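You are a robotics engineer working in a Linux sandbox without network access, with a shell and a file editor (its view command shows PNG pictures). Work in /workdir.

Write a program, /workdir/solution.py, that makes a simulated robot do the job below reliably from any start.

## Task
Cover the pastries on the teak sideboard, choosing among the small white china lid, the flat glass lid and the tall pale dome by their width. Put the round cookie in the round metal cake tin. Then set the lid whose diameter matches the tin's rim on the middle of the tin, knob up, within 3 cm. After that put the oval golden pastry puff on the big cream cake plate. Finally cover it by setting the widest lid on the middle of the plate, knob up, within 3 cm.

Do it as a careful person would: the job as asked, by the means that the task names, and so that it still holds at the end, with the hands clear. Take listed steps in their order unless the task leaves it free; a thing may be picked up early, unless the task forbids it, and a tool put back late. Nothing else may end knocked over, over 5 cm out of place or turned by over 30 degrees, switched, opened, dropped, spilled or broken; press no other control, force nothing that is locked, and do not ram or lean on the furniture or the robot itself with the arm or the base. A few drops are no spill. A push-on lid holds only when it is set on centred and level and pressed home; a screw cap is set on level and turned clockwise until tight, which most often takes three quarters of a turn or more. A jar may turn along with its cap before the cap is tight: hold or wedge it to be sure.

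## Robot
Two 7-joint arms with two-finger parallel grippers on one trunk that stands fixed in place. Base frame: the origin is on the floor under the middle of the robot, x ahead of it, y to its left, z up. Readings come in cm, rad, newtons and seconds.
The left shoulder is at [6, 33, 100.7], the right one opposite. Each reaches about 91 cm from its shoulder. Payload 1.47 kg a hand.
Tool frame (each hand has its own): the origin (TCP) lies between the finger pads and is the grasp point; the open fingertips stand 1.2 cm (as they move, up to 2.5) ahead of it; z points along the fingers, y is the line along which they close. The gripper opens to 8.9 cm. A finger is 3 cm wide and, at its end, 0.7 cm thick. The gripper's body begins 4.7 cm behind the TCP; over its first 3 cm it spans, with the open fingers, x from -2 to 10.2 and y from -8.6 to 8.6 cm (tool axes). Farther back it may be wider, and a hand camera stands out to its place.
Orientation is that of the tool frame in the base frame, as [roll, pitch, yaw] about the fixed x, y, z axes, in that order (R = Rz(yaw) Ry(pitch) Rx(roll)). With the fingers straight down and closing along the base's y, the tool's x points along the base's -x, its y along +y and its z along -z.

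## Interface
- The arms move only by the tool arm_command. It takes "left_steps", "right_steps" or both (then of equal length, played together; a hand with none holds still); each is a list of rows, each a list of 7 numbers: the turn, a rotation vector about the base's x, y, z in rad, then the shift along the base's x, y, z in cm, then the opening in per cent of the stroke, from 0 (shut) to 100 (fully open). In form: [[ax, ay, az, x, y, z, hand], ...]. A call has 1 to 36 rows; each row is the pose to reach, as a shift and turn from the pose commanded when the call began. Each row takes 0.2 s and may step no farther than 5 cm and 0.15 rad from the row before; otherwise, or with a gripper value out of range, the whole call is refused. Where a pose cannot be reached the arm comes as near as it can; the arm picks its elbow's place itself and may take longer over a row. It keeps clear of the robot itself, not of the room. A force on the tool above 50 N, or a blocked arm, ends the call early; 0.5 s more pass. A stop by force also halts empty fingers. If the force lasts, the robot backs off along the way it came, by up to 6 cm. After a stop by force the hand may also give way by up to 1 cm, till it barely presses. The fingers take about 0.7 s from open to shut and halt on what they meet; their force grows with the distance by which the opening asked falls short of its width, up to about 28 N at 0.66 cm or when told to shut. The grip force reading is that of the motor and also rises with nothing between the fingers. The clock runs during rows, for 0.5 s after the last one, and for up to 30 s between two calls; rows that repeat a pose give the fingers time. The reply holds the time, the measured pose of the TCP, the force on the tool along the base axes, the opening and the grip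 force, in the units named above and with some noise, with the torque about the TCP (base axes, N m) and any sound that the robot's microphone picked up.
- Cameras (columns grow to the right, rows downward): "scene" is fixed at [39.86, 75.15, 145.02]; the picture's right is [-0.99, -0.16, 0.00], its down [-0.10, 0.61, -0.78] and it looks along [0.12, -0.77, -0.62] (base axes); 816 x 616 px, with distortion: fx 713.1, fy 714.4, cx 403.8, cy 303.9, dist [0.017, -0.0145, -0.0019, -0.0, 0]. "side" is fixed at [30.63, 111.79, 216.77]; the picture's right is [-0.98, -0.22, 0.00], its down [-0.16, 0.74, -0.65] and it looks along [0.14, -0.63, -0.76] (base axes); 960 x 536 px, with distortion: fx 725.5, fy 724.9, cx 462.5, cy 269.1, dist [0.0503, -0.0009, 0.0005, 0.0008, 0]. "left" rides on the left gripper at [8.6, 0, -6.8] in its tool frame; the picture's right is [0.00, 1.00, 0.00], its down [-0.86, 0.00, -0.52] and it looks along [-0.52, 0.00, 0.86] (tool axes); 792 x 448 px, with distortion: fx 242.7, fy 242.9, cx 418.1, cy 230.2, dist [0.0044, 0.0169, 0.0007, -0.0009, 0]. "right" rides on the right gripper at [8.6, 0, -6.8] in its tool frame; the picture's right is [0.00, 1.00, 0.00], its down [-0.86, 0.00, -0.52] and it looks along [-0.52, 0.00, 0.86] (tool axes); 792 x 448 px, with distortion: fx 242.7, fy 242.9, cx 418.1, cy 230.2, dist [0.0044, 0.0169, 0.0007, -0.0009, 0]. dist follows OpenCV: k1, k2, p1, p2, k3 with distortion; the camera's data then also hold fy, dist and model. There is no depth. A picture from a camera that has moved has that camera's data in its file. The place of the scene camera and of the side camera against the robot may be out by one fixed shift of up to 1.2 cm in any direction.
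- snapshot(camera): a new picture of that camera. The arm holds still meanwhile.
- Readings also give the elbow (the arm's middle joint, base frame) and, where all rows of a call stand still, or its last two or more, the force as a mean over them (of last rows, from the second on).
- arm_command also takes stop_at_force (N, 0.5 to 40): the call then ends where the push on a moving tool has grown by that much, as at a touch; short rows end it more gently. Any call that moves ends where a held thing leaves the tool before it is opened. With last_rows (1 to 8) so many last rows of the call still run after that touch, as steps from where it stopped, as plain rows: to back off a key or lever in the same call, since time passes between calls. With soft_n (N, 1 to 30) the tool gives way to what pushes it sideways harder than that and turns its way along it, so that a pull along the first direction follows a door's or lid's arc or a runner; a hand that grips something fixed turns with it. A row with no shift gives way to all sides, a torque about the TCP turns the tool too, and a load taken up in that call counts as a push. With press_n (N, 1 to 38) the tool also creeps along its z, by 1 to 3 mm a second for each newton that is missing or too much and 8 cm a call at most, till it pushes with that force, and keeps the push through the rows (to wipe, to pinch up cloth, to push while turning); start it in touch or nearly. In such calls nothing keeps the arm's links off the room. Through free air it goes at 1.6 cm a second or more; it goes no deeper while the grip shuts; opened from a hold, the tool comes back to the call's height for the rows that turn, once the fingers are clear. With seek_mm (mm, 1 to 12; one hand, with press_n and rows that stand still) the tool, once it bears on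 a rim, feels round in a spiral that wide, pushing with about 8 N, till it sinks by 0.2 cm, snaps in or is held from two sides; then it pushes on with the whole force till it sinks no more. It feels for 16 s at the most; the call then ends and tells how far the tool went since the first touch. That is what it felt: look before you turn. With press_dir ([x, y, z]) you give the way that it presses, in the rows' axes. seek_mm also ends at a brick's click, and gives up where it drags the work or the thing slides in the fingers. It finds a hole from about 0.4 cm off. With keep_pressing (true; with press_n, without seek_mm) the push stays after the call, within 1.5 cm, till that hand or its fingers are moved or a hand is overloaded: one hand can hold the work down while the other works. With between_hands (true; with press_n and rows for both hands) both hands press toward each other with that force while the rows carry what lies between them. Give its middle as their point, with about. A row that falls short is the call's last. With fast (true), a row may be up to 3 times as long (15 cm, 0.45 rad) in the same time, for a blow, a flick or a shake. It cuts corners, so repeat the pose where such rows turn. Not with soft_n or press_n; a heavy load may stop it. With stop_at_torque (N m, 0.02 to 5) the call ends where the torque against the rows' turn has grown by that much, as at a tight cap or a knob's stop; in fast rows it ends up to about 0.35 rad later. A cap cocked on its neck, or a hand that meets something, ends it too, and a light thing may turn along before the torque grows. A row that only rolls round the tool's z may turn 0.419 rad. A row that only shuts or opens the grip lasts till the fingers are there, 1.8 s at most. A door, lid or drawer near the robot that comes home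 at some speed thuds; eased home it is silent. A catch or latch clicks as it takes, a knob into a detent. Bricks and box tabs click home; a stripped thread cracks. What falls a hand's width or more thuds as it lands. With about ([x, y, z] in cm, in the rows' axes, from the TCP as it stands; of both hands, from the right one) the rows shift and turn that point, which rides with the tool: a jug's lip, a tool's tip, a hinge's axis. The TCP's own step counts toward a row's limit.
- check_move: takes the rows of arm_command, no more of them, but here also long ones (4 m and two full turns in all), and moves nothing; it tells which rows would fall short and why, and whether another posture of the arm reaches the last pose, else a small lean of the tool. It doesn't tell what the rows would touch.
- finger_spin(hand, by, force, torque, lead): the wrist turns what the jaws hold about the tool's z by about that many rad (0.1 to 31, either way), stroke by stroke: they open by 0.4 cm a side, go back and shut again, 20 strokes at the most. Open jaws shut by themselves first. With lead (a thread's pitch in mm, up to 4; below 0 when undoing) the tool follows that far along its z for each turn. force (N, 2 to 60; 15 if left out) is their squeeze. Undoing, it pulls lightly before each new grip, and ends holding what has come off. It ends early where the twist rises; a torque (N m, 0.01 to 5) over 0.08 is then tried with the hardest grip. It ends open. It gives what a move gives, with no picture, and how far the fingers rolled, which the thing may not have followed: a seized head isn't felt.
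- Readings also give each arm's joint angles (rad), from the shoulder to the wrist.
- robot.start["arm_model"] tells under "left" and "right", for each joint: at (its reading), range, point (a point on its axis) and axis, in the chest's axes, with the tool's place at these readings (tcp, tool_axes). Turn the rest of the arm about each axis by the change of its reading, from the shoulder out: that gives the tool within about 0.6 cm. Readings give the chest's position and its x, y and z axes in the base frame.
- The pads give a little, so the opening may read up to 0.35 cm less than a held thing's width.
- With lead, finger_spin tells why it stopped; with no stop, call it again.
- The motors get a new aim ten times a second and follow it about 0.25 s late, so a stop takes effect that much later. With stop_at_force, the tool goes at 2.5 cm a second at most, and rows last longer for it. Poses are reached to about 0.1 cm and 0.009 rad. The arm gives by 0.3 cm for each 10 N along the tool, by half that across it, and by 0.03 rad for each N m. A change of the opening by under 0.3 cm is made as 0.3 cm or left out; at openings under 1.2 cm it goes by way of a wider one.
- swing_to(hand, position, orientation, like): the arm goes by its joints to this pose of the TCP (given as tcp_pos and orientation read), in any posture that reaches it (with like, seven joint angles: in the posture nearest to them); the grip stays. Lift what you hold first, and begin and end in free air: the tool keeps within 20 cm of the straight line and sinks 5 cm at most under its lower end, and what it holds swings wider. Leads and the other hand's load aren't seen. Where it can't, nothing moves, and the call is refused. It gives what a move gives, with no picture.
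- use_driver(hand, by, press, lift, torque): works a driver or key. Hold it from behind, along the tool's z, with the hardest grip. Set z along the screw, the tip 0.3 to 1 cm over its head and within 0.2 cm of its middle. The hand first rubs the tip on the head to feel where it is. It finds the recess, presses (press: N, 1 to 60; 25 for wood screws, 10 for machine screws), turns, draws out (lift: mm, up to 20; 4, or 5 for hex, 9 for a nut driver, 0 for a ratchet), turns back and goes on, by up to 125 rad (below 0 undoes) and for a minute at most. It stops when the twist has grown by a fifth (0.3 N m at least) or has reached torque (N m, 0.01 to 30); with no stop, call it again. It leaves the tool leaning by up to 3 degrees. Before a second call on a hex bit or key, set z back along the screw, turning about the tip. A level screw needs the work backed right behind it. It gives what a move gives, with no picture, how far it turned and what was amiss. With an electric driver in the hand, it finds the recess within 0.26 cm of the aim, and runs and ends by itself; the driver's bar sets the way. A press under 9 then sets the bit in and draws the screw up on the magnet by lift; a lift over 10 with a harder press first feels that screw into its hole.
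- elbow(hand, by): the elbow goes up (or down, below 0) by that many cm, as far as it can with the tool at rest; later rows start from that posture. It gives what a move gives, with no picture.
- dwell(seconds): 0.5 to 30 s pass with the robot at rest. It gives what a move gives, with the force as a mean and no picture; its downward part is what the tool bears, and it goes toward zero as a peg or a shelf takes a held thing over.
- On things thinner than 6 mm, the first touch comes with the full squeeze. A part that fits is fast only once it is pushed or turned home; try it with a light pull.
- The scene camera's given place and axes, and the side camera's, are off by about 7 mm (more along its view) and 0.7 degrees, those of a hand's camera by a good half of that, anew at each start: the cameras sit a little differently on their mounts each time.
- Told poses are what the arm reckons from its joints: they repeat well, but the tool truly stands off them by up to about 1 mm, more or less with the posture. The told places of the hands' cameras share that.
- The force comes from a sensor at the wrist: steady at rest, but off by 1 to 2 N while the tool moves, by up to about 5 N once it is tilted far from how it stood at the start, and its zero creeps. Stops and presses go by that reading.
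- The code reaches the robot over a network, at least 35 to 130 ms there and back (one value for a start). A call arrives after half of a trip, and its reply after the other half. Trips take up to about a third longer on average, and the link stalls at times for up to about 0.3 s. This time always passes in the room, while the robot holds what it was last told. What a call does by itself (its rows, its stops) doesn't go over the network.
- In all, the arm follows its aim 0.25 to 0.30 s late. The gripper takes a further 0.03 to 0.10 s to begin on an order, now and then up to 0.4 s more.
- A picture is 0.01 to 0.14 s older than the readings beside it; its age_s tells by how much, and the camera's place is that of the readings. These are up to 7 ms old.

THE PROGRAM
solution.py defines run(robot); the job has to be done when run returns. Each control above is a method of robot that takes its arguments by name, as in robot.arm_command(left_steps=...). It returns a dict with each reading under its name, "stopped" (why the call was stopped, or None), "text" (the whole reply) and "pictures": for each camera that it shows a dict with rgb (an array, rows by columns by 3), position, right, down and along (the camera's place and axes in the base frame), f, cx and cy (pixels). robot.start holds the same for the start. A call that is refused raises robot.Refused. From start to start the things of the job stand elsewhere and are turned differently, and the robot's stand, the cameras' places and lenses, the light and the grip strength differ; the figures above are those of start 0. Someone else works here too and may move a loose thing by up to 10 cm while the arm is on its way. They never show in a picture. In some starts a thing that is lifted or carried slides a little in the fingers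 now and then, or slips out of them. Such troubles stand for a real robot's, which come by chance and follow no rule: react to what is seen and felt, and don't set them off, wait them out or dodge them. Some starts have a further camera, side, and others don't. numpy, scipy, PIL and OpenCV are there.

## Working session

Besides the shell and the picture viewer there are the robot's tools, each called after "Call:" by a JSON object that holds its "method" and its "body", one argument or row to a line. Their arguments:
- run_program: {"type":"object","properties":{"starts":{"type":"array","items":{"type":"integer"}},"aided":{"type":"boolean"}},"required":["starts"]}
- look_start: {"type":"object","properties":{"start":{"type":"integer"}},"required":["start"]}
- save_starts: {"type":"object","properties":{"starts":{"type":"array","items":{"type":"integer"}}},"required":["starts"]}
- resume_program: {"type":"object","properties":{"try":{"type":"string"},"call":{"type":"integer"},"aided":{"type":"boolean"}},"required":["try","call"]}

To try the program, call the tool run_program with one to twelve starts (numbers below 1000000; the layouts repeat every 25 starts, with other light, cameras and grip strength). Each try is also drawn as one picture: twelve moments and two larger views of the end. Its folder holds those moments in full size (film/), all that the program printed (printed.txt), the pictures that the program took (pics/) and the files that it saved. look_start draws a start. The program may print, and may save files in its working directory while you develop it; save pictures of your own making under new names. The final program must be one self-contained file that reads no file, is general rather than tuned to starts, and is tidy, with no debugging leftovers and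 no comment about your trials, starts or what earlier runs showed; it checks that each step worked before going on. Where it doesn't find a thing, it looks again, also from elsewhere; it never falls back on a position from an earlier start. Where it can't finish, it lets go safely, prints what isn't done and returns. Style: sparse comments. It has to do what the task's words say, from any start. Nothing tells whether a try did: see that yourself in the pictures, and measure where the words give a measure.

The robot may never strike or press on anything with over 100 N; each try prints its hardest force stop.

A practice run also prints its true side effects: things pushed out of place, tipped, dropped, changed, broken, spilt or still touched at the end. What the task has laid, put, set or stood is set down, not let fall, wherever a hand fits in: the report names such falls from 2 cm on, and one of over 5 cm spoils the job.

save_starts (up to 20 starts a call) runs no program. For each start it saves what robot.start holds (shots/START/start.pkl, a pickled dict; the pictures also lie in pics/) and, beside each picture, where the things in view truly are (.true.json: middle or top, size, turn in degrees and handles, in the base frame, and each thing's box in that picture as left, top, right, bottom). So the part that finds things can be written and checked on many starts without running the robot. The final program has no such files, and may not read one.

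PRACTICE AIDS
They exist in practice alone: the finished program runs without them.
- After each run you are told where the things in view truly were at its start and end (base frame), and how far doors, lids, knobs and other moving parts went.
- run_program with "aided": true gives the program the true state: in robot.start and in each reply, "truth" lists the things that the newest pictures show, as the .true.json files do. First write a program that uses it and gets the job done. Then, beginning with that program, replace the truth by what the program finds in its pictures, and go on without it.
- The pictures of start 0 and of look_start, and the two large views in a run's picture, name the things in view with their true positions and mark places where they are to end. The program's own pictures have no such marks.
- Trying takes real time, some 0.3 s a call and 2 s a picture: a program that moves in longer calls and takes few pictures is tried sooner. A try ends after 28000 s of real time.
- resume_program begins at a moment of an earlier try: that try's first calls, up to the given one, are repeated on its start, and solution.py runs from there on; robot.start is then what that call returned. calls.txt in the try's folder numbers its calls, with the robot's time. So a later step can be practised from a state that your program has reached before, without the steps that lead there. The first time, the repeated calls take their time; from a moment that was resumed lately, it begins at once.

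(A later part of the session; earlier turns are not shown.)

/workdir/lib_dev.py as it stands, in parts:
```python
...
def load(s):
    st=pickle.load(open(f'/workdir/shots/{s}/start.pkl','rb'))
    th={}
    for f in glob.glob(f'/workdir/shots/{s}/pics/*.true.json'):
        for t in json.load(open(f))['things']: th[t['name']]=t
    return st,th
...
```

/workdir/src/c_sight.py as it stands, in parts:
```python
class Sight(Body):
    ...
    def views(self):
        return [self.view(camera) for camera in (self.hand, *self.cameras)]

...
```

Call:
{"method": "run_program", "body": {
  "starts": [0,22,5,13],
  "aided": true
}}

```text
start 0: the program ran to its end; ended at 284 s after 224 calls; force stops 0; side effects: cake dome was dropped, not set down; picture: runs/018_start0/film.png
truly, at the start (base frame, cm): cashew cookie middle [53.1, -13.7, 83.4], turned 81.0 degrees; round cake tin middle [59.0, 0.0, 86.0], turned -90.0 degrees; glass pot lid middle [79.0, 1.0, 85.2], turned -90.0 degrees; curry puff middle [50.3, -23.5, 84.3], turned -128.0 degrees; cake plate middle [63.0, 25.0, 83.9], turned -90.0 degrees; cake dome middle [72.7, -19.0, 89.5], turned -90.0 degrees; big black oven door middle [48.0, -57.4, 103.1], turned to 0.0 degrees (shut 0.0, open 88.0)
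truly, at the end (base frame, cm): round cake tin middle [59.3, -0.2, 86.0], turned -90.0 degrees; curry puff middle [62.8, 24.6, 85.1], turned -93.0 degrees; cake plate middle [63.0, 25.0, 83.9], turned -90.0 degrees; cake dome middle [59.6, -1.0, 92.4], turned -86.0 degrees; drinking glass middle [61.0, 50.0, 88.8], turned -90.0 degrees; china mug lid middle [52.0, 42.0, 84.5], turned -90.0 degrees; drinking glass middle [75.0, 42.0, 88.8], turned -90.0 degrees; drinking glass middle [71.0, 50.0, 88.8], turned -90.0 degrees; big black oven door middle [48.0, -57.4, 103.1], turned to 0.0 degrees (shut 0.0, open 88.0); pink towel middle [56.4, -61.0, 117.3], its own corners [[45.9, -28.8, 103.7], [47.0, -95.9, 104.9], [77.2, -93.2, 113.3], [77.1, -29.3, 113.0]], 69% lying open; blue dust cloth middle [64.8, 71.4, 103.4], its own corners [[52.1, 77.0, 83.2], [58.8, 59.3, 83.1], [76.8, 68.5, 88.7], [72.0, 80.6, 89.3]], 30% lying open; rice keeper lid middle [66.0, 72.0, 112.5], turned -90.0 degrees; insulated rice keeper middle [66.0, 72.0, 95.9], turned -90.0 degrees
truly, parts that move: big black oven door turns from 0 (shut) to 88 (open) degrees: 0 at the start, 0 to 0 on the way, 0 at the end; back blind slat turns from -2 (shut) to 70 (open) degrees: 0 at the start, 0 to 0 on the way, 0 at the end; back blind slat turns from -2 (shut) to 70 (open) degrees: 0 at the start, 0 to 0 on the way, 0 at the end; teak sideboard eighth door turns from 0 (shut) to 100 (open) degrees: 0 at the start, 0 to 0 on the way, 0 at the end; back blind slat turns from -2 (shut) to 70 (open) degrees: 0 at the start, 0 to 0 on the way, 0 at the end; back blind slat turns from -2 (shut) to 70 (open) degrees: 0 at the start, 0 to 0 on the way, 0 at the end; back blind slat turns from -2 (shut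) to 70 (open) degrees: 0 at the start, 0 to 0 on the way, 0 at the end; back blind slat turns from -2 (shut) to 70 (open) degrees: 0 at the start, 0 to 0 on the way, 0 at the end
DROP cookie [58.87 -0.03 90.39]
Trying again: the cookie slipped out
DROP glass lid [64.97  9.49 91.46]
Trying again: the glass lid slipped out
DROP puff [56.57 -5.74 94.77]
Trying again: the puff slipped out
DROP dome [66.74  0.77 94.83]
Trying again: the dome slipped out
Stopped: the dome could not be brought to the plate. Not done: widest lid on the plate.

start 22: the program ran to its end; ended at 350 s after 244 calls; force stops 0; side effects: curry puff tipped; curry puff was dropped, not set down; curry puff was let fall 10 cm into its place; picture: runs/018_start22/film.png
truly, at the start (base frame, cm): cashew cookie middle [50.1, -14.8, 83.4], turned 79.0 degrees; round cake tin middle [59.0, 0.0, 86.0], turned -90.0 degrees; glass pot lid middle [79.0, 1.0, 85.2], turned -90.0 degrees; curry puff middle [57.9, -25.0, 84.3], turned -101.0 degrees; cake plate middle [63.0, 25.0, 83.9], turned -90.0 degrees; cake dome middle [72.7, -19.0, 89.5], turned -90.0 degrees; big black oven door middle [48.0, -57.4, 103.1], turned to 0.0 degrees (shut 0.0, open 88.0)
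truly, at the end (base frame, cm): cashew cookie middle [59.0, -0.1, 83.7], turned 46.0 degrees; round cake tin middle [58.9, 0.1, 86.0], turned -90.0 degrees; glass pot lid middle [58.5, 0.5, 91.2], turned -85.0 degrees; curry puff middle [63.1, 24.7, 85.6], turned -60.0 degrees; cake plate middle [63.0, 25.0, 83.9], turned -90.0 degrees; cake dome middle [62.1, 24.7, 90.6], turned -15.0 degrees; china mug lid middle [52.0, 42.0, 84.5], turned -90.0 degrees; drinking glass middle [61.0, 50.0, 88.8], turned -90.0 degrees
truly, parts that move: big black oven door turns from 0 (shut) to 88 (open) degrees: 0 at the start, 0 to 0 on the way, 0 at the end; teak sideboard eighth door turns from 0 (shut) to 100 (open) degrees: 0 at the start, 0 to 0 on the way, 0 at the end; back blind slat turns from -2 (shut) to 70 (open) degrees: 0 at the start, 0 to 0 on the way, 0 at the end; back blind slat turns from -2 (shut) to 70 (open) degrees: 0 at the start, 0 to 0 on the way, 0 at the end; back blind slat turns from -2 (shut) to 70 (open) degrees: 0 at the start, 0 to 0 on the way, 0 at the end; back blind slat turns from -2 (shut) to 70 (open) degrees: 0 at the start, 0 to 0 on the way, 0 at the end; back blind slat turns from -2 (shut) to 70 (open) degrees: 0 at the start, 0 to 0 on the way, 0 at the end; back blind slat turns from -2 (shut) to 70 (open) degrees: 0 at the start, 0 to 0 on the way, 0 at the end
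DROP cookie [59.06  0.15 90.47]
Trying again: the cookie slipped out
DROP glass lid [58.85  0.2  91.4 ]
Trying again: the glass lid slipped out
DROP puff [62.79 24.78 94.84]
Trying again: the puff slipped out
Trying again: the fingers missed the puff
Trying again: the fingers missed the puff
DROP dome [66.59  0.83 94.87]
Trying again: the dome slipped out

start 5: the program ran to its end; ended at 242 s after 191 calls; force stops 0; side effects: none; picture: runs/018_start5/film.png
truly, at the start (base frame, cm): cashew cookie middle [54.0, -10.0, 83.4], turned -90.0 degrees; round cake tin middle [55.8, 6.4, 86.0], turned -179.0 degrees; glass pot lid middle [79.0, 6.0, 85.2], turned -90.0 degrees; curry puff middle [57.2, -17.9, 84.3], turned -140.0 degrees; cake plate middle [63.0, 30.0, 83.9], turned -90.0 degrees; cake dome middle [72.7, -14.0, 89.5], turned -90.0 degrees; big black oven door middle [48.0, -52.4, 103.1], turned to 0.0 degrees (shut 0.0, open 88.0)
truly, at the end (base frame, cm): cashew cookie middle [56.0, 6.6, 83.7], turned -94.0 degrees; round cake tin middle [55.8, 6.4, 86.0], turned -179.0 degrees; glass pot lid middle [54.8, 7.9, 91.2], turned -88.0 degrees; cake plate middle [63.0, 30.0, 83.9], turned -90.0 degrees; cake dome middle [63.2, 30.5, 90.5], turned -89.0 degrees; big black oven door middle [48.0, -52.4, 103.1], turned to 0.0 degrees (shut 0.0, open 88.0); pink towel middle [56.4, -56.0, 117.3], its own corners [[46.4, -24.1, 103.6], [47.1, -90.9, 104.9], [77.2, -88.2, 113.3], [77.1, -24.3, 113.0]], 68% lying open; back blind slat middle [87.0, 7.2, 145.5], turned to 0.0 degrees (shut -2.0, open 70.0); back blind slat middle [87.0, 14.9, 145.5], turned to 0.0 degrees (shut -2.0, open 70.0)
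truly, parts that move: big black oven door turns from 0 (shut) to 88 (open) degrees: 0 at the start, 0 to 0 on the way, 0 at the end; teak sideboard eighth door turns from 0 (shut) to 100 (open) degrees: 0 at the start, 0 to 0 on the way, 0 at the end; back blind slat turns from -2 (shut) to 70 (open) degrees: 0 at the start, 0 to 0 on the way, 0 at the end; back blind slat turns from -2 (shut) to 70 (open) degrees: 0 at the start, 0 to 0 on the way, 0 at the end; back blind slat turns from -2 (shut) to 70 (open) degrees: 0 at the start, 0 to 0 on the way, 0 at the end; back blind slat turns from -2 (shut) to 70 (open) degrees: 0 at the start, 0 to 0 on the way, 0 at the end; back blind slat turns from -2 (shut) to 70 (open) degrees: 0 at the start, 0 to 0 on the way, 0 at the end; back blind slat turns from -2 (shut) to 70 (open) degrees: 0 at the start, 0 to 0 on the way, 0 at the end
DROP cookie [54.88 -2.96 90.39]
Trying again: the cookie slipped out
DROP puff [56.38 -0.22 94.75]
Trying again: the puff slipped out
DROP dome [66.21  3.05 94.81]
Trying again: the dome slipped out

start 13: the program ran to its end; ended at 262 s after 205 calls; force stops 0; side effects: curry puff tipped; cake dome was dropped, not set down; picture: runs/018_start13/film.png
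truly, at the start (base frame, cm): cashew cookie middle [50.6, -20.6, 83.4], turned -103.0 degrees; round cake tin middle [54.0, -5.0, 86.0], turned -90.0 degrees; glass pot lid middle [74.0, -4.0, 85.2], turned -90.0 degrees; curry puff middle [46.6, -29.3, 84.3], turned 108.0 degrees; cake plate middle [58.0, 20.0, 83.9], turned -90.0 degrees; cake dome middle [67.7, -24.0, 89.5], turned -90.0 degrees; china mug lid middle [47.0, 37.0, 84.5], turned -90.0 degrees; drinking glass middle [56.0, 45.0, 88.8], turned -90.0 degrees
truly, at the end (base frame, cm): cashew cookie middle [54.1, -5.1, 83.7], turned -101.0 degrees; round cake tin middle [54.0, -5.0, 86.0], turned -90.0 degrees; glass pot lid middle [54.0, -5.1, 91.2], turned -84.0 degrees; curry puff middle [58.7, 19.7, 85.1], turned -169.0 degrees; cake plate middle [58.0, 20.0, 83.9], turned -90.0 degrees; cake dome middle [58.0, 19.8, 90.5], turned -64.0 degrees; china mug lid middle [47.0, 37.0, 84.5], turned -90.0 degrees; drinking glass middle [56.0, 45.0, 88.8], turned -90.0 degrees; back blind slat middle [82.0, -2.8, 145.5], turned to 0.0 degrees (shut -2.0, open 70.0); back blind slat middle [82.0, 4.9, 145.5], turned to 0.0 degrees (shut -2.0, open 70.0)
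truly, parts that move: big black oven door turns from 0 (shut) to 88 (open) degrees: 0 at the start, 0 to 0 on the way, 0 at the end; teak sideboard eighth door turns from 0 (shut) to 100 (open) degrees: 0 at the start, 0 to 0 on the way, 0 at the end; back blind slat turns from -2 (shut) to 70 (open) degrees: 0 at the start, 0 to 0 on the way, 0 at the end; back blind slat turns from -2 (shut) to 70 (open) degrees: 0 at the start, 0 to 0 on the way, 0 at the end; back blind slat turns from -2 (shut) to 70 (open) degrees: 0 at the start, 0 to 0 on the way, 0 at the end; back blind slat turns from -2 (shut) to 70 (open) degrees: 0 at the start, 0 to 0 on the way, 0 at the end; back blind slat turns from -2 (shut) to 70 (open) degrees: 0 at the start, 0 to 0 on the way, 0 at the end; back blind slat turns from -2 (shut) to 70 (open) degrees: 0 at the start, 0 to 0 on the way, 0 at the end
DROP cookie [53.02 -9.42 90.36]
Trying again: the cookie slipped out
DROP glass lid [54.07 -5.05 91.38]
Trying again: the glass lid slipped out
DROP puff [56.52 12.88 94.85]
Trying again: the puff slipped out
DROP dome [58.27 19.82 94.8 ]
Trying again: the dome slipped out
```

```bash
cd /workdir; sed -n '/^DROP dome/,$p' runs/018_start0/trace.txt | grep -v "FIT \(puff\|cookie\|plate\|tin\)\|^PLAN"| cut -c1-130 | head -16;  echo; sed -n '/^DROP dome/,$p' runs/018_start13/trace.txt | grep -v "FIT \(puff\|cookie\|plate\|tin\)\|^PLAN"| cut -c1-130 | head -30; echo; sed -n '/^DROP puff/,/CHOSE dome/p' runs/018_start22/trace.txt | grep -v "FIT \(dome\|cookie\|plate\|tin\|glass\)\|^PLAN"| cut -c1-130 | head -24; for s in 0 5 13; do grep -A12 "^DROP" runs/018_start$s/trace.txt | grep "^DROP\|FIT.*v3" | grep -v "FIT \(tin\|plate\)" | cut -c1-130; done
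```

```text
DROP dome [66.74  0.77 94.83]
#166 227.6 l n1 [ 66.63   1.59 108.52] [  0.  49. -70.] F[0.3, 0.3, 0.3] gap 0.0 22.5N  
Trying again: the dome slipped out
#167 228.8 l n1 [ 66.63   1.59 108.52] [  0.  49. -70.] F[0.2, 0.2, 0.2] gap 4.37 0.0N  
#168 229.9 l n3 [ 65.31   5.19 116.8 ] [  0.  49. -70.] F[0.4, 0.4, 0.2] gap 4.37 0.0N  
   FIT dome v3 #171 0.61 (was 0.00) [59.54 27.52 84.95] yaw 0 lean [0. 3.] moved 29.3 err 28.5 tilt 16 cpu 1.5
CHOSE dome l0
#172 235.7 l n10 [ 59.35  31.88 107.23] [ -4.  42. -67.] F[0.4, 0.4, 0.3] gap 4.76 0.1N  
   FIT dome v1 #173 0.74 (was 0.10) [62.9  26.27 86.  ] yaw 0 lean [ -6. -10.] moved 3.7 err 28.0 tilt 16 cpu 0.5
   FIT china lid v1 #173 0.82 (was 0.59) [51.85 42.03 83.  ] yaw 0 lean [0. 0.] moved 0.5 err 0.2 tilt 0 cpu 0.0
   FIT glass lid v1 #173 0.22 (was 0.00) [49.98 -2.07 88.72] yaw 0 lean [  8. -41.] moved 9.6 err 10.7 tilt 0 cpu 0.4
   FIT dome v3 #176 0.71 (was 0.16) [61.73 26.92 86.1 ] yaw 0 lean [3. 7.] moved 1.3 err 27.8 tilt 16 cpu 1.5
CHOSE dome l0
#177 241.1 l n3 [ 61.84  30.62 108.27] [ -7.  41. -62.] F[0.3, 0.4, 0.1] gap 4.76 0.0N  
   FIT dome v1 #178 0.46 (was 0.19) [63.57 25.78 84.74] yaw 0 lean [7. 0.] moved 2.6 err 26.3 tilt 16 cpu 0.4
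   FIT china lid v1 #178 0.81 (was 0.79) [51.86 42.13 83.  ] yaw 0 lean [0. 0.] moved 0.1 err 0.2 tilt 0 cpu 0.0

DROP dome [58.27 19.82 94.8 ]
#173 228.1 r n1 [ 57.57  19.91 108.62] [-0. 42. -7.] F[-0.3, -0.2, -0.5] gap 0.0 22.6N  
Trying again: the dome slipped out
#174 229.3 r n1 [ 57.57  19.91 108.61] [-0. 42. -7.] F[-0.4, 0.0, -0.5] gap 4.35 0.0N  
#175 231.2 r n3 [ 54.12  20.17 117.14] [ 0. 42. -7.] F[-0.3, 0.2, -0.3] gap 4.35 0.0N  
   FIT dome v3 #178 1.02 (was 0.30) [57.09 17.52 84.5 ] yaw 0 lean [-2.  1.] moved 10.6 err 0.3 tilt 3 cpu 1.4
CHOSE dome r1
#179 236.0 r n9 [ 53.24  19.36 107.46] [-3. 36. -9.] F[-0.2, 0.0, -0.4] gap 4.76 0.1N  
   FIT dome v1 #180 0.79 (was 0.59) [57.11 17.47 84.43] yaw 0 lean [-2.  2.] moved 0.1 err 0.2 tilt 3 cpu 0.1
   FIT china lid v1 #180 0.39 (was 0.35) [47.02 37.27 83.  ] yaw 0 lean [0. 0.] moved 0.1 err 0.3 tilt 0 cpu 0.2
   FIT glass lid v1 #180 0.64 (was 0.62) [54.24 -4.96 89.  ] yaw 0 lean [0. 0.] moved 0.1 err 0.3 tilt 0 cpu 0.0
#181 239.9 r n3 [ 55.63  18.37 100.85] [-3. 35. -9.] F[-0.1, -0.2, -0.3] gap 4.76 0.1N  
   FIT dome v1 #182 0.76 (was 0.50) [57.26 17.16 84.33] yaw 0 lean [-3.  0.] moved 0.4 err 0.1 tilt 3 cpu 0.1
#183 242.2 r n7 [56.73 17.94 98.17] [-4. 36. -8.] F[0.0, -0.3, -0.3] gap 4.76 0.1N  
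   FIT dome v1 #184 0.67 (was 0.41) [57.35 17.37 84.29] yaw 0 lean [-2. -1.] moved 0.2 err 0.0 tilt 3 cpu 0.1
#185 243.7 r n1 [56.69 17.99 98.19] [-4. 36. -8.] F[-0.2, 0.9, -0.1] gap 2.55 28.3N  
#186 245.0 r n3 [56.42 17.81 99.1 ] [-3. 37. -9.] F[-0.2, -0.1, -2.1] gap 2.55 27.4N  
#187 246.4 r n4 [ 56.34  17.8  102.33] [-2. 37. -9.] F[-0.3, 0.0, -2.0] gap 2.55 28.5N  
#191 248.9 r n1 [ 57.39  19.86 102.19] [  0.  36. -10.] F[-0.2, 0.1, -2.2] gap 2.55 28.3N  
#195 251.4 r n5 [57.4  19.91 99.83] [ -0.  36. -10.] F[-0.3, -0.1, -1.8] gap 2.55 27.7N  
#196 253.9 r n10 [57.37 19.95 97.89] [  0.  36. -10.] F[-0.1, 0.4, -0.3] gap 2.55 28.5N in row 10 (right hand): the force on the t
#197 255.2 r n1 [57.37 19.95 97.89] [  0.  36. -10.] F[-0.2, 0.1, -0.3] gap 4.52 0.0N  
#198 257.2 r n3 [ 54.45  20.39 106.87] [  0.  36. -10.] F[-0.3, 0.1, -0.4] gap 4.52 0.0N  
   FIT dome v3 #201 1.06 (was 1.04) [58.12 19.87 84.1 ] yaw 0 lean [0. 0.] moved 0.1 err 0.2 tilt 0 cpu 0.9
#202 261.4 r n8 [ 53.33  -0.01 112.14] [ 0. 16. -3.] F[-0.2, -0.2, -0.2] gap 4.52 0.0N  
   FIT glass lid v3 #205 0.99 (was 0.98) [54.12 -4.96 89.  ] yaw 0 lean [0. 0.] moved 0.1 err 0.2 tilt 0 cpu 0.1
   FIT dome v3 #205 1.03 (was 0.99) [58.2  20.05 84.1 ] yaw 0 lean [0. 0.] moved 0.2 err 0.4 tilt 0 cpu 0.1

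DROP puff [62.79 24.78 94.84]
#135 201.9 l n1 [62.61 25.01 97.79] [  3.  10. -70.] F[0.4, -0.1, 0.2] gap 3.16 0.1N  
Trying again: the puff slipped out
#136 202.9 l n1 [62.61 25.01 97.79] [  3.  10. -70.] F[0.3, -0.1, 0.1] gap 4.76 0.1N  
#137 204.3 l n3 [ 61.99  25.82 107.69] [  3.  10. -70.] F[0.3, -0.4, 0.2] gap 4.76 0.0N  
   FIT puff v3 #140 1.02 (was 0.35) [63.35 22.54 84.1 ] yaw 104 lean [0. 0.] moved 11.0 err 0.3 tilt 81 cpu 0.8
CHOSE puff l3
#141 209.4 l n12 [ 61.93  24.18 102.2 ] [ 2.  6. 16.] F[0.1, -0.2, 0.4] gap 5.37 0.1N  
#142 212.5 l n12 [62.62 22.57 96.72] [  0.   1. 104.] F[-0.1, -0.2, 0.0] gap 5.37 0.0N  
   FIT puff v1 #143 0.39 (was 0.29) [63.13 22.67 84.1 ] yaw 114 lean [0. 0.] moved 0.3 err 0.3 tilt 81 cpu 0.2
#144 216.7 l n3 [63.17 22.69 89.67] [  0.   1. 105.] F[-0.1, -0.2, 0.3] gap 5.37 0.2N  
   FIT puff v1 #145 0.38 (was 0.31) [64.2 21.9 84.1] yaw 109 lean [0. 0.] moved 1.3 err 1.2 tilt 81 cpu 0.2
#146 219.6 l n9 [64.2  21.84 86.76] [ -0.   1. 105.] F[0.2, 0.2, 0.2] gap 5.37 0.1N  
   FIT puff v1 #147 0.42 (was 0.25) [63.51 22.55 84.1 ] yaw 106 lean [0. 0.] moved 0.9 err 0.4 tilt 81 cpu 0.2
#148 221.0 l n1 [64.18 21.84 86.73] [ -0.   1. 105.] F[-0.1, 0.2, 0.4] gap 3.89 0.5N  
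#149 222.4 l n1 [64.18 21.85 86.73] [ -0.   1. 105.] F[-0.1, 0.1, 0.2] gap 3.48 0.1N  
#150 223.9 l n1 [64.19 21.85 86.73] [ -0.   1. 105.] F[0.0, 0.1, 0.2] gap 3.16 0.0N  
Trying again: the fingers missed the puff
#151 225.0 l n1 [64.19 21.85 86.73] [ -0.   1. 105.] F[0.1, 0.1, 0.2] gap 4.76 0.2N  
#152 226.3 l n3 [64.18 21.8  96.72] [ -0.   1. 105.] F[0.0, 0.1, 0.1] gap 4.76 0.1N  
   FIT puff v3 #155 0.85 (was 0.66) [63.97 22.73 84.1 ] yaw 100 lean [0. 0.] moved 0.9 err 0.3 tilt 81 cpu 0.9
CHOSE puff l0
#156 230.9 l n3 [63.94 23.16 96.71] [  0.  -0. 100.] F[0.3, -0.1, 0.2] gap 5.37 0.1N  
   FIT puff v1 #157 0.40 (was 0.30) [63.68 22.75 84.1 ] yaw 109 lean [0. 0.] moved 0.3 err 0.3 tilt 81 cpu 0.1
DROP cookie [58.87 -0.03 90.39]
   FIT cookie v3 #26 1.33 (was 0.22) [57.88 -2.21 83.3 ] yaw 0 lean [0. 0.] moved 7.5 err 0.2 tilt 0 cpu 0.3
DROP glass lid [64.97  9.49 91.46]
   FIT glass lid v3 #72 1.06 (was 0.00) [66.42 15.16 86.59] yaw 0 lean [-18.   4.] moved 7.6 err 0.4 tilt 17 cpu 1.5
DROP puff [56.57 -5.74 94.77]
   FIT puff v3 #123 0.72 (was 0.00) [ 54.81 -11.76  83.  ] yaw 76 lean [0. 0.] moved 13.3 err 0.3 tilt 0 cpu 0.9
DROP dome [66.74  0.77 94.83]
   FIT dome v3 #171 0.61 (was 0.00) [59.54 27.52 84.95] yaw 0 lean [0. 3.] moved 29.3 err 28.5 tilt 16 cpu 1.5
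   FIT dome v3 #176 0.71 (was 0.16) [61.73 26.92 86.1 ] yaw 0 lean [3. 7.] moved 1.3 err 27.8 tilt 16 cpu 1.5
DROP cookie [54.88 -2.96 90.39]
   FIT cookie v3 #26 1.50 (was 0.00) [54.37 -9.38 83.  ] yaw 0 lean [0. 0.] moved 9.8 err 0.2 tilt 0 cpu 0.3
DROP puff [56.38 -0.22 94.75]
   FIT puff v3 #117 1.09 (was 0.07) [54.73 -7.96 83.  ] yaw 17 lean [0. 0.] moved 14.2 err 0.5 tilt 34 cpu 0.8
DROP dome [66.21  3.05 94.81]
   FIT dome v3 #163 0.89 (was 0.00) [64.34 -2.   86.62] yaw 0 lean [19. 14.] moved 9.8 err 0.8 tilt 23 cpu 1.7
DROP cookie [53.02 -9.42 90.36]
   FIT cookie v3 #26 0.80 (was -0.00) [ 50.92 -16.08  83.  ] yaw 0 lean [0. 0.] moved 10.2 err 0.3 tilt 0 cpu 0.3
DROP glass lid [54.07 -5.05 91.38]
   FIT glass lid v3 #71 0.94 (was 0.00) [55.46 -2.93 88.8 ] yaw 0 lean [ 0. -1.] moved 3.6 err 0.2 tilt 0 cpu 1.6
DROP puff [56.52 12.88 94.85]
   FIT puff v3 #121 1.29 (was 0.30) [56.71 11.07 84.1 ] yaw -4 lean [0. 0.] moved 10.8 err 0.4 tilt 173 cpu 0.9
DROP dome [58.27 19.82 94.8 ]
   FIT dome v3 #178 1.02 (was 0.30) [57.09 17.52 84.5 ] yaw 0 lean [-2.  1.] moved 10.6 err 0.3 tilt 3 cpu 1.4
```

```bash
cd /workdir; a=$(ls runs/018_start0/pics/*scene.png | tail -1); b=$(ls runs/018_start0/pics/*left.png | tail -1); c=$(ls runs/018_start22/pics/*left.png | sed -n 38p);  python - <<EOF
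import pickle,glob,os,cv2,numpy as np
def pick(run,cond):
    L=pickle.load(open(f'runs/{run}/views.pkl','rb')); F=sorted(glob.glob(f'runs/{run}/pics/*.png')); n0=sum(os.path.basename(f).startswith('000') for f in F)
    return [f for l,f in zip(L[n0:],F[n0:]) if cond(l)]
A=pick('018_start22',lambda l:l['cam']=='left' and l['truth']['curry puff']['tilt']>40 and not l['held']); B=pick('018_start13',lambda l:l['cam']=='left' and l['truth']['curry puff']['tilt']>40 and not l['held']); C=pick('018_start0',lambda l:l['cam']=='left' and l['truth']['curry puff']['centre'][1]>20 and not l['held'])
ims=[cv2.imread("$a")[100:420,250:650],cv2.resize(cv2.imread("$b")[:,120:680],(400,320))]+[cv2.imread(f)[100:420,220:620] for f in (A[1],A[2],B[2],C[0])]
cv2.imwrite('m.png',np.vstack([np.hstack(ims[:3]),np.hstack(ims[3:])]))
EOF
```

```text
Traceback (most recent call last):
  File "<stdin>", line 6, in <module>
IndexError: list index out of range
```

View /workdir/m.png

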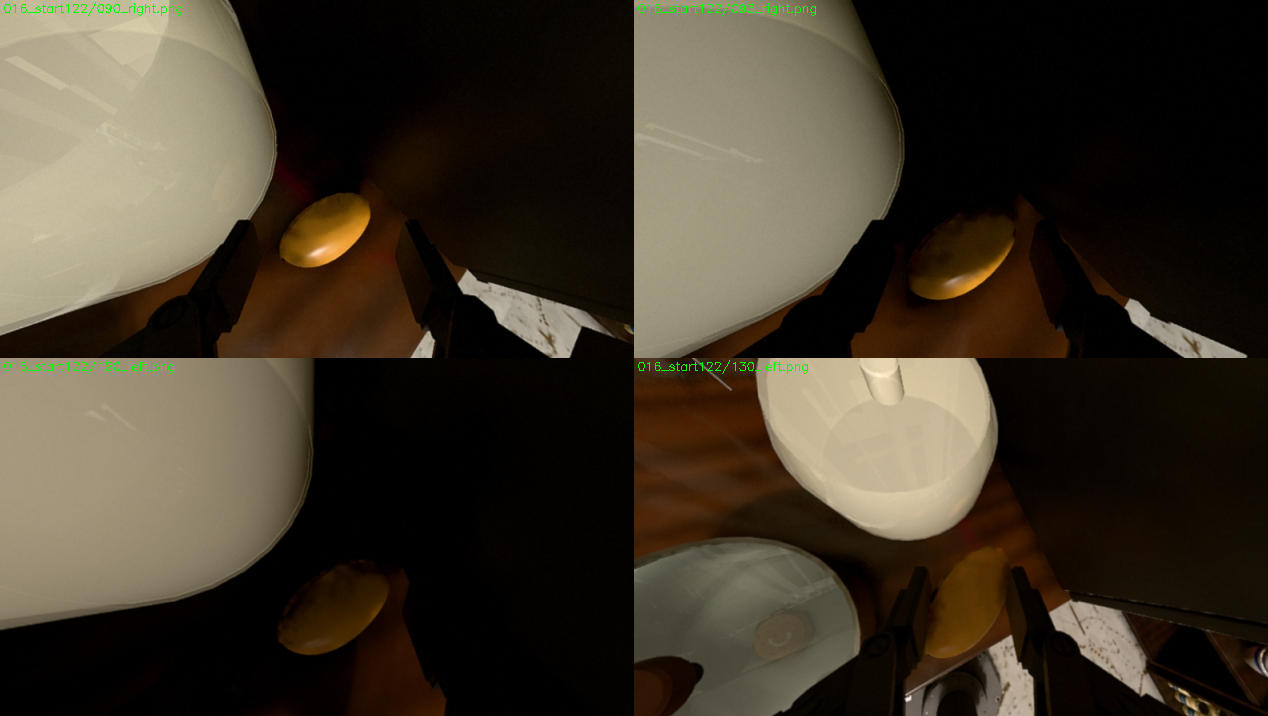

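```bash
cd /workdir; ls; ls src runs; cat build.sh; wc -l src/*.py
```

```text
__pycache__
ba.pkl
ba1.py
ba2.py
build.sh
carve.py
chk.py
cls.py
data.py
dbg.py
ev1.pkl
ev1.py
ev2.py
ev3.py
fake.py
fin.py
fin2.py
fq.sh
kn.py
lib_dev.py
lm.py
lm2.py
m.png
m2.png
mont.py
moved.py
ortho.py
ortho2.py
ov.py
parts
pics
r1.txt
r2.txt
replay.py
runs
shots
solution.py
src
start0
sub.py
tr.sh
v
wb.py
runs:
003_start0
004_start0
006_start0
006_start25
006_start50
007_start27
007_start29
007_start35
007_start37
007_start44
007_start46
007_start47
007_start48
008_start14
008_start22
008_start23
008_start7
009_start29
009_start35
009_start37
009_start44
009_start46
009_start48
010_start22
010_start29
010_start44
010_start48
011_start29
012_start29
013_start0
013_start37
014_start10
014_start29
014_start35
014_start44
014_start46
014_start48
015_start29
016_start101
016_start102
016_start104
016_start108
016_start109
016_start111
016_start115
016_start122
017_start29
018_start0
018_start13
018_start22
018_start5

src:
a_model.py
aided.py
aided_tail.py
b_view.py
c_motion.py
c_sight.py
d_job.py
dev.py
exp1.py
exp2.py
exp3.py
inject.py
#!/bin/bash
cd /workdir/src; cat a_model.py b_view.py c_motion.py c_sight.py d_job.py > ../solution.py
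for p in "$@"; do cat $p.py >> ../solution.py; done
cd ..; python -m py_compile solution.py && wc -l solution.py
  292 src/a_model.py
   71 src/aided.py
   21 src/aided_tail.py
  112 src/b_view.py
  143 src/c_motion.py
  176 src/c_sight.py
  389 src/d_job.py
   65 src/dev.py
   11 src/exp1.py
   42 src/exp2.py
   28 src/exp3.py
   22 src/inject.py
 1372 total
```

```bash
cd /workdir; cat src/a_model.py
```

```text
"""Cookie into the tin, the matching lid on the tin, puff onto the plate, the widest lid over it.

Lengths are in cm, in the base frame. A pose is [x, y, z, roll, tilt, heading]: heading is where the
camera's side of the hand faces, tilt swings the fingers from straight down toward that heading.
"""
from dataclasses import dataclass

import cv2
import numpy as np
from scipy.spatial.transform import Rotation

HANDS = ("left", "right")
STROKE = 8.88
JAW_STEP = 0.35     # the smallest that the jaws make well
TOP = 83.0
UP = np.array([0.0, 0, 1, 0, 0, 0])
HOPELESS = 150.0
SEEN = 0.35
MIDDLE = np.array([19, 35, TOP])
HOMES = {"left": np.array([27.0, 35, 113]), "right": np.array([27.0, -35, 113])}

# What the arms keep out of, as spans of depth behind the sideboard's front edge, of distance left of
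# the oven's side, and of height.
FURNITURE = np.array([
    [37.2, 55, -60, 150, 86, 230],     # blind
    [1, 41, -55, 0, 83, 120],          # oven
    [-2, 3, -55, 6.7, 109, 119],       # its handle and the towel that hangs over it
    [-5, 2.5, -55, 2.7, 103, 119],
    [0.5, 33.5, -55, 2.2, 111, 120.5],
    [12, 33, 77, 90, 83, 95],          # drinking glasses
    [26, 33, 69.5, 77, 83, 95],
    [0, 45, 88, 150, 83, 145],         # covered appliance
])

# Edges to be matched in pictures: both ends, and the way out of the surface that ends there. Those of the
# room are given as above; those of a finger in the tool's axes, from the middle of its pad's tip.
LANDMARKS = {
    "wood": [[1.5, 2, 83, 1.5, 40, 83, -1, 0, 0], [1.5, 45, 83, 1.5, 84, 83, -1, 0, 0],     # front edge
             [3.7, -60, 0, 3.3, 120, 0, -3, 0, 0], [4, -0.5, 83, 20, -0.5, 83, 0, -1, 0]],  # foot, foot of the oven
    "black": [[37.5, 0, 97, 37.3, 0, 110, 1, 0, 0]],                                        # back of the oven
    "pink": [[6, 0.3, 112.7, 31, 0.3, 112.3, 0, 0, -1]],                                    # towel
    "blue": [[12.4, 90.2, 83.2, 4.1, 95.1, 83.2, -0.6, -0.8, 0], [13.5, 90, 85, 15.2, 90, 103, 1, 0, 0]],  # cover
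}
FINGER = [[-1.28, -0.04, -3.14, -1.28, -0.04, -0.54, 0, -1, 0], [-0.88, 0.04, -0.04, 1.22, 0.04, -0.04, 0, -1, 0],
          [1.42, 0.15, -0.02, 1.42, 0.55, -0.02, 0, 0, 1], [1.62, 0.7, -0.54, 1.62, 0.7, -1.74, 0, 1, 0]]


class Stuck(Exception):
    """A step cannot go on as it was planned."""


@dataclass(eq=False)
class Thing:
    name: str
    colour: str
    rings: tuple            # level circles that outline it: (shift along its length, radius, height)
    radius: float
    height: float           # without the knob
    knob: tuple = None      # radius, top
    floor: float = None     # of a vessel
    pinch: tuple = None     # half length and half width of the part to hold, its height, lowest fingertip
    oval: bool = False
    at: np.ndarray = None   # middle of its base
    yaw: float = 0.0
    lean: tuple = (0, 0)    # rotation vector about the middle of its base
    width: float = None     # as measured
    lost: bool = True       # its place is not to be trusted
    fell: bool = False      # it last left the fingers by slipping

    def solids(self):
        x, y, z = self.at
        hollow = 0 if self.floor is None else self.radius - (0.8 if self.height > 3 else 3)
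        parts = [[x, y, z + self.height / 2, 0, 0, self.height / 2, self.radius, hollow]]
        if self.knob:
            parts.append([x, y, z + self.knob[1] / 2, 0, 0, self.knob[1] / 2, self.knob[0], 0])
        return parts

    def state(self):
        return np.array([*self.at, self.yaw, *self.lean, 1])

    def settle(self, state):
        self.at, self.yaw, self.lean, self.lost = state[:3], state[3], tuple(state[4:6]), False

    def seat(self, thing):
        """Where another thing's base lies once it is in or on the middle of this one."""
        return self.at + [0, 0, self.floor if self.floor and thing.radius < self.radius - 1.5 else self.height]

    def span(self, heading):
        """Width between fingers that close across this heading."""
        skew = heading - self.yaw
        return 2 * np.hypot(self.pinch[0] * np.sin(skew), self.pinch[1] * np.cos(skew))

    def opening(self, heading):
        return np.minimum(self.span(heading) + (2.4 if self.knob else 1.6), STROKE)


def known_things():
    puff = ((0, 2.08, 1.38), (1.2, 1.95, 1.38), (-1.2, 1.95, 1.38), (2.2, 1.48, 1.38), (-2.2, 1.48, 1.38),
            (1, 1.58, 2.1), (-1, 1.58, 2.1), (1, 1.58, 0.4), (-1, 1.58, 0.4))
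    dome = ((0, 10.4, 0), (0, 10.22, 4), (0, 9.92, 8), (0, 8.45, 10.5))
    return (
        Thing("cookie", "golden", ((0, 2.45, 0.22), (0, 2.03, 0.9)), 2.5, 0.9, pinch=(2.45, 2.45, 0.13, 0)),
        Thing("puff", "golden", puff, 3.4, 2.5, pinch=(3.4, 1.9, 1.25, 0.2), oval=True),
        Thing("tin", "grey", ((0, 9.03, 5.9),), 9.0, 6, floor=0.3),
        Thing("plate", "pale", ((0, 13.9, 1.4),), 13.0, 1.8, floor=1.1),
        Thing("china lid", "pale", ((0, 4.15, 0.25),), 4.05, 1.5, knob=(0.9, 3), pinch=(0.9, 0.9, 2.5, 1.5)),
        Thing("glass lid", "grey", ((0, 9.3, 0.35),), 8.9, 0.6, knob=(1.75, 4.4), pinch=(1.75, 1.75, 3.85, 2.55)),
        Thing("dome", "pale", dome, 10.3, 10.6, knob=(1.2, 13.1), pinch=(1.2, 1.2, 12.4, 10.95)),
    )


def wrap(angle):
    return (angle + np.pi) % (2 * np.pi) - np.pi


def bundle(*parts):
    return np.stack(np.broadcast_arrays(*parts), -1).astype(float)


def tool_axes(pose):
    (cr, ct, ch), (sr, st, sh) = (np.moveaxis(f(pose[..., 3:]), -1, 0) for f in (np.cos, np.sin))
    x, y, z = bundle(ct * ch, ct * sh, st), bundle(sh, -ch, 0), bundle(st * ch, st * sh, -ct)
    cr, sr = cr[..., None], sr[..., None]
    return np.stack([x, cr * y + sr * z, cr * z - sr * y], -1)


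def fingertip(gap):
    """How far the fingertips stand ahead of the TCP."""
    return np.sqrt(5.5 ** 2 - (gap / 2 - 0.89) ** 2) - 3


def grip_pose(thing, base, roll, tilt, heading, span):
    """Pose that holds a thing, `span` wide, with its base at `base`, in the middle of the slanted pads."""
    pose = bundle(0, 0, 0, roll, tilt, heading)
    x, y, z = np.moveaxis(tool_axes(pose), -1, 0)
    level, lowest = thing.pinch[2:]
    depth, slope = level - lowest, np.tan(np.abs(tilt) + 1e-6)
    from_corner = (np.minimum(depth / slope, 3 / np.cos(tilt) - depth * slope) - depth * slope) / 2
    ahead = np.sign(tilt) * (1.5 * np.cos(tilt) - from_corner)
    rise = 1.5 * np.abs(x[..., 2]) + (span / 2 + 0.7) * np.abs(y[..., 2]) - depth
    tips, across = bundle(ahead * np.cos(heading), ahead * np.sin(heading), rise), bundle(np.sin(heading), -np.cos(heading), 0)
    tips -= across * ((tips * y).sum(-1) / (across * y).sum(-1))[..., None]
    pose[..., :3] = base + [0, 0, level] + tips - z * fingertip(np.asarray(span))[..., None]
    return pose


def tipping(lean):
    lean = np.asarray(lean, float)
    return Rotation.from_rotvec(bundle(lean[..., 0], lean[..., 1], 0)).as_matrix()


def tipped(pose, about, lean):
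    turn = tipping(lean)
    x, y, _ = np.moveaxis(turn @ tool_axes(pose), -1, 0)
    tilt, heading = np.arcsin(x[..., 2]), pose[..., 5] + wrap(np.arctan2(x[..., 1], x[..., 0]) - pose[..., 5])
    roll = np.arcsin(np.clip(-y[..., 2] / np.cos(tilt), -1, 1))
    return np.concatenate([about + (pose[..., :3] - about) @ turn.T, bundle(roll, tilt, heading)], -1)


def backed_off(pose, back, up):
    return pose + up * UP - back * np.concatenate([tool_axes(pose)[..., 2], 0 * pose[..., :3]], -1)


def between(keys, stride, turn):
    """Evenly spaced poses from each key pose [..., key, pose] to the next, without the first."""
    legs = []
    for a, b in zip(np.moveaxis(keys, -2, 0), np.moveaxis(keys, -2, 0)[1:]):
        shift, swing = np.linalg.norm((b - a)[..., :3], axis=-1), np.linalg.norm((b - a)[..., 3:], axis=-1)
        count = max(1, int(np.ceil(max(shift.max() / stride, swing.max() / turn))))
        legs += [a + (b - a) * step / count for step in range(1, count + 1)]
    return np.stack(legs, -2)


def search(cost, low, high, usual=np.nan, size=128, rounds=4):
    """Minimise a batched cost over a box, sampling first near the usual values and then round the best trials."""
    rng = np.random.default_rng(0)
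    low, high = np.array(low, float), np.array(high, float)
    trials = rng.uniform(low, high, (2 * size, len(low)))
    trials += np.nan_to_num(usual - trials) * np.linspace(1, 0, 2 * size)[:, None] ** 0.5
    for shrink in 7 * 1.7 ** np.arange(rounds):
        costs = cost(trials)
        best = trials[np.argsort(costs)[:size // 8]]
        noise = rng.normal(size=(size, len(low))) * (high - low) / shrink * (rng.random((size, len(low))) < 0.6)
        parents = (len(best) * rng.random(size) ** 2).astype(int)
        trials = np.r_[best[:4], np.clip(best[parents] + noise, low, high)]
    return best[0], costs.min()


class Room:
    """The sideboard's frame. Solids are [x, y, z, half depth, half length, half height, radius, hollow]."""

    def __init__(self, x, y, heading):
        self.corner, self.heading = np.array([x, y, 0.0]), heading
        self.turn = Rotation.from_euler("z", heading).as_matrix()
        middle, half = (FURNITURE[:, 1::2] + FURNITURE[:, ::2]) / 2, (FURNITURE[:, 1::2] - FURNITURE[:, ::2]) / 2
        self.furniture = np.c_[self.to_base(middle), half, np.zeros((len(half), 2))]

    def to_base(self, points):
        return np.asarray(points, float) @ self.turn.T + self.corner

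    def from_base(self, points):
        return (points - self.corner) @ self.turn

    def gaps(self, points, solids):
        """Level and upright distances of the points from each solid in turn."""
        u, v, w = np.moveaxis(self.from_base(points), -1, 0).astype(np.float32, order="C")
        for x, y, z, depth, length, height, radius, hollow in np.c_[self.from_base(solids[:, :3]), solids[:, 3:]].tolist():
            if radius:
                away = np.sqrt((u - x) ** 2 + (v - y) ** 2)
                level = np.maximum(away - radius, hollow - away) if hollow else away - radius
            else:
                level = outside(np.abs(u - x) - depth, np.abs(v - y) - length)
            yield level, np.abs(w - z) - height


def outside(a, b):
    return np.sqrt(np.maximum(a, 0) ** 2 + np.maximum(b, 0) ** 2) + np.minimum(np.maximum(a, b), 0)


class Arm:
    """Kinematics of one arm, for batches of joint angles, and its bulk as spheres."""

    def __init__(self, start, hand):
        model, chest = start["arm_model"][hand], np.array(start["chest axes"]).T
        self.side = 1 if hand == "left" else -1
        self.rest, self.limits = np.array(model["at"]), np.array(model["range"]) + [0.08, -0.08]
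        self.limits[3] = 0.38, 2.6     # the elbow, from stretched to as far folded as it is driven
        self.points = np.array(model["point"]) @ chest.T + start["chest position"]
        self.axes = np.array(model["axis"]) @ chest.T
        self.axes /= np.linalg.norm(self.axes, axis=1, keepdims=True)
        self.tcp = chest @ model["tcp"] + start["chest position"]
        self.tool = Rotation.from_matrix(chest @ np.array(model["tool_axes"]).T).as_matrix()
        self.reach = sum(np.linalg.norm(np.diff(self.points[[0, 3, 5]], axis=0), axis=1))
        self.skews = np.array([np.cross(np.eye(3), axis) for axis in self.axes])

    def forward(self, joints):
        """TCP, tool axes, and a point and the axis of each joint."""
        angle = (joints - self.rest)[..., None, None]
        turns = np.eye(3) + np.sin(angle) * self.skews + (1 - np.cos(angle)) * (self.skews @ self.skews)
        for j in range(1, 7):
            turns[:, j] = turns[:, j - 1] @ turns[:, j]
        links = np.einsum("njab,jb->nja", turns, np.diff(np.r_[self.points, [self.tcp]], axis=0))
        ends = self.points[0] + np.cumsum(links, 1)
        return ends[:, 6], turns[:, 6] @ self.tool, ends - links, np.einsum("njab,jb->nja", turns, self.axes)

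    def follow(self, joints, poses):
        """Track paths [path, step, pose] by least joint motion, as the arm does; gives frames and misses."""
        joints = np.tile(joints, (len(poses), 1))
        frame, frames, misses = self.forward(joints), [], []
        for place, aim in zip(poses[..., :3].swapaxes(0, 1), tool_axes(poses).swapaxes(0, 1)):
            for tries in range(5):
                twist = aim @ frame[1].swapaxes(1, 2)
                error = np.c_[place - frame[0], 12.5 * (twist - twist.swapaxes(1, 2))[:, [2, 0, 1], [1, 2, 0]]]
                miss = np.linalg.norm(error, axis=1)
                busy = (miss > 0.05) & (miss < (np.inf if tries < 2 else 3))
                if tries == 4 or not busy.any():
                    break
                tcp, _, points, axes = (part[busy] for part in frame)
                jacobian = np.concatenate([np.cross(axes, tcp[:, None] - points), 25 * axes], 2)
                normal = jacobian.swapaxes(1, 2) @ jacobian + (0.5 + 3 * miss[busy, None, None]) * np.eye(6)
                change = (jacobian @ np.linalg.solve(normal, error[busy, :, None]))[..., 0]
                change /= np.maximum(1, np.abs(change).max(1, keepdims=True) / 0.4)
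                joints[busy] = np.clip(joints[busy] + change, *self.limits.T)
                for part, new in zip(frame, self.forward(joints[busy])):
                    part[busy] = new
            frames.append([part.copy() for part in frame])
            misses.append(miss)
        return [np.stack(part, 1) for part in zip(*frames)], np.stack(misses, 1)

    def spheres(self, frame, gap):
        """Middles [..., sphere, xyz] and radii of spheres that cover the fingers, hand and links."""
        tcp, tool, points, axes = frame
        half, tip = np.asarray(gap, float) / 2, fingertip(gap)
        hand = [(x, side * y, z, r) for side in (-1, 1) for x, y, z, r in (
            (0.85, half + 0.3, tip - 0.65, 0.65), (-0.85, half + 0.3, tip - 0.65, 0.65),
            (0.6, half + 0.5, tip - 2.3, 0.9), (-0.6, half + 0.5, tip - 2.3, 0.9), (0, half + 0.9, tip - 4, 1.4),
            (0, half + 2.5, tip - 6.1, 1.7), (0, half / 2 + 3, tip / 2 - 7.5, 1.6), (0, 3, -7.8, 2.6),
            (0, 2, -10.5, 3.7), (-4.6, 1.2, -10.5, 1.9))]
        hand += [(8.9, 0, -7.5, 2), (6, 0, -9.3, 1.2), (-3.6, 0, -13, 2.8)]
        hand += [(0, 0, -back, 4.3) for back in (14, 18, 22, 26)]
        local = np.stack([bundle(x, y, z + 0 * half) for x, y, z, _ in hand], -2)
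        elbow, fore, wrist = points[..., 3, :], points[..., 4, :], points[..., 5, :]
        along = axes[..., 4, :] * np.sign(((elbow - fore) * axes[..., 4, :]).sum(-1, keepdims=True))
        bulge = 7 * self.side * axes[..., 5, :]
        links = [(wrist + share * bulge, 4.7) for share in (-0.4, 0.3, 1)]
        links += [(fore + back * along + share * bulge, 4.7) for back, share in
                  ((5, 0.95), (10, 0.6), (14, 0.25), (18, 0), (23, 0), (28, 0))]
        links += [(elbow + shift * axes[..., 3, :], 6) for shift in (-6, 0, 6)]
        links += [(points[..., 0, :] * (1 - share) + points[..., 2, :] * share, 6) for share in (0, 0.35, 0.7)]
        middles = np.concatenate([tcp[..., None, :] + local @ tool.swapaxes(-1, -2),
                                  np.stack([middle for middle, _ in links], -2)], -2)
        return middles, np.array([part[-1] for part in hand + links])
```

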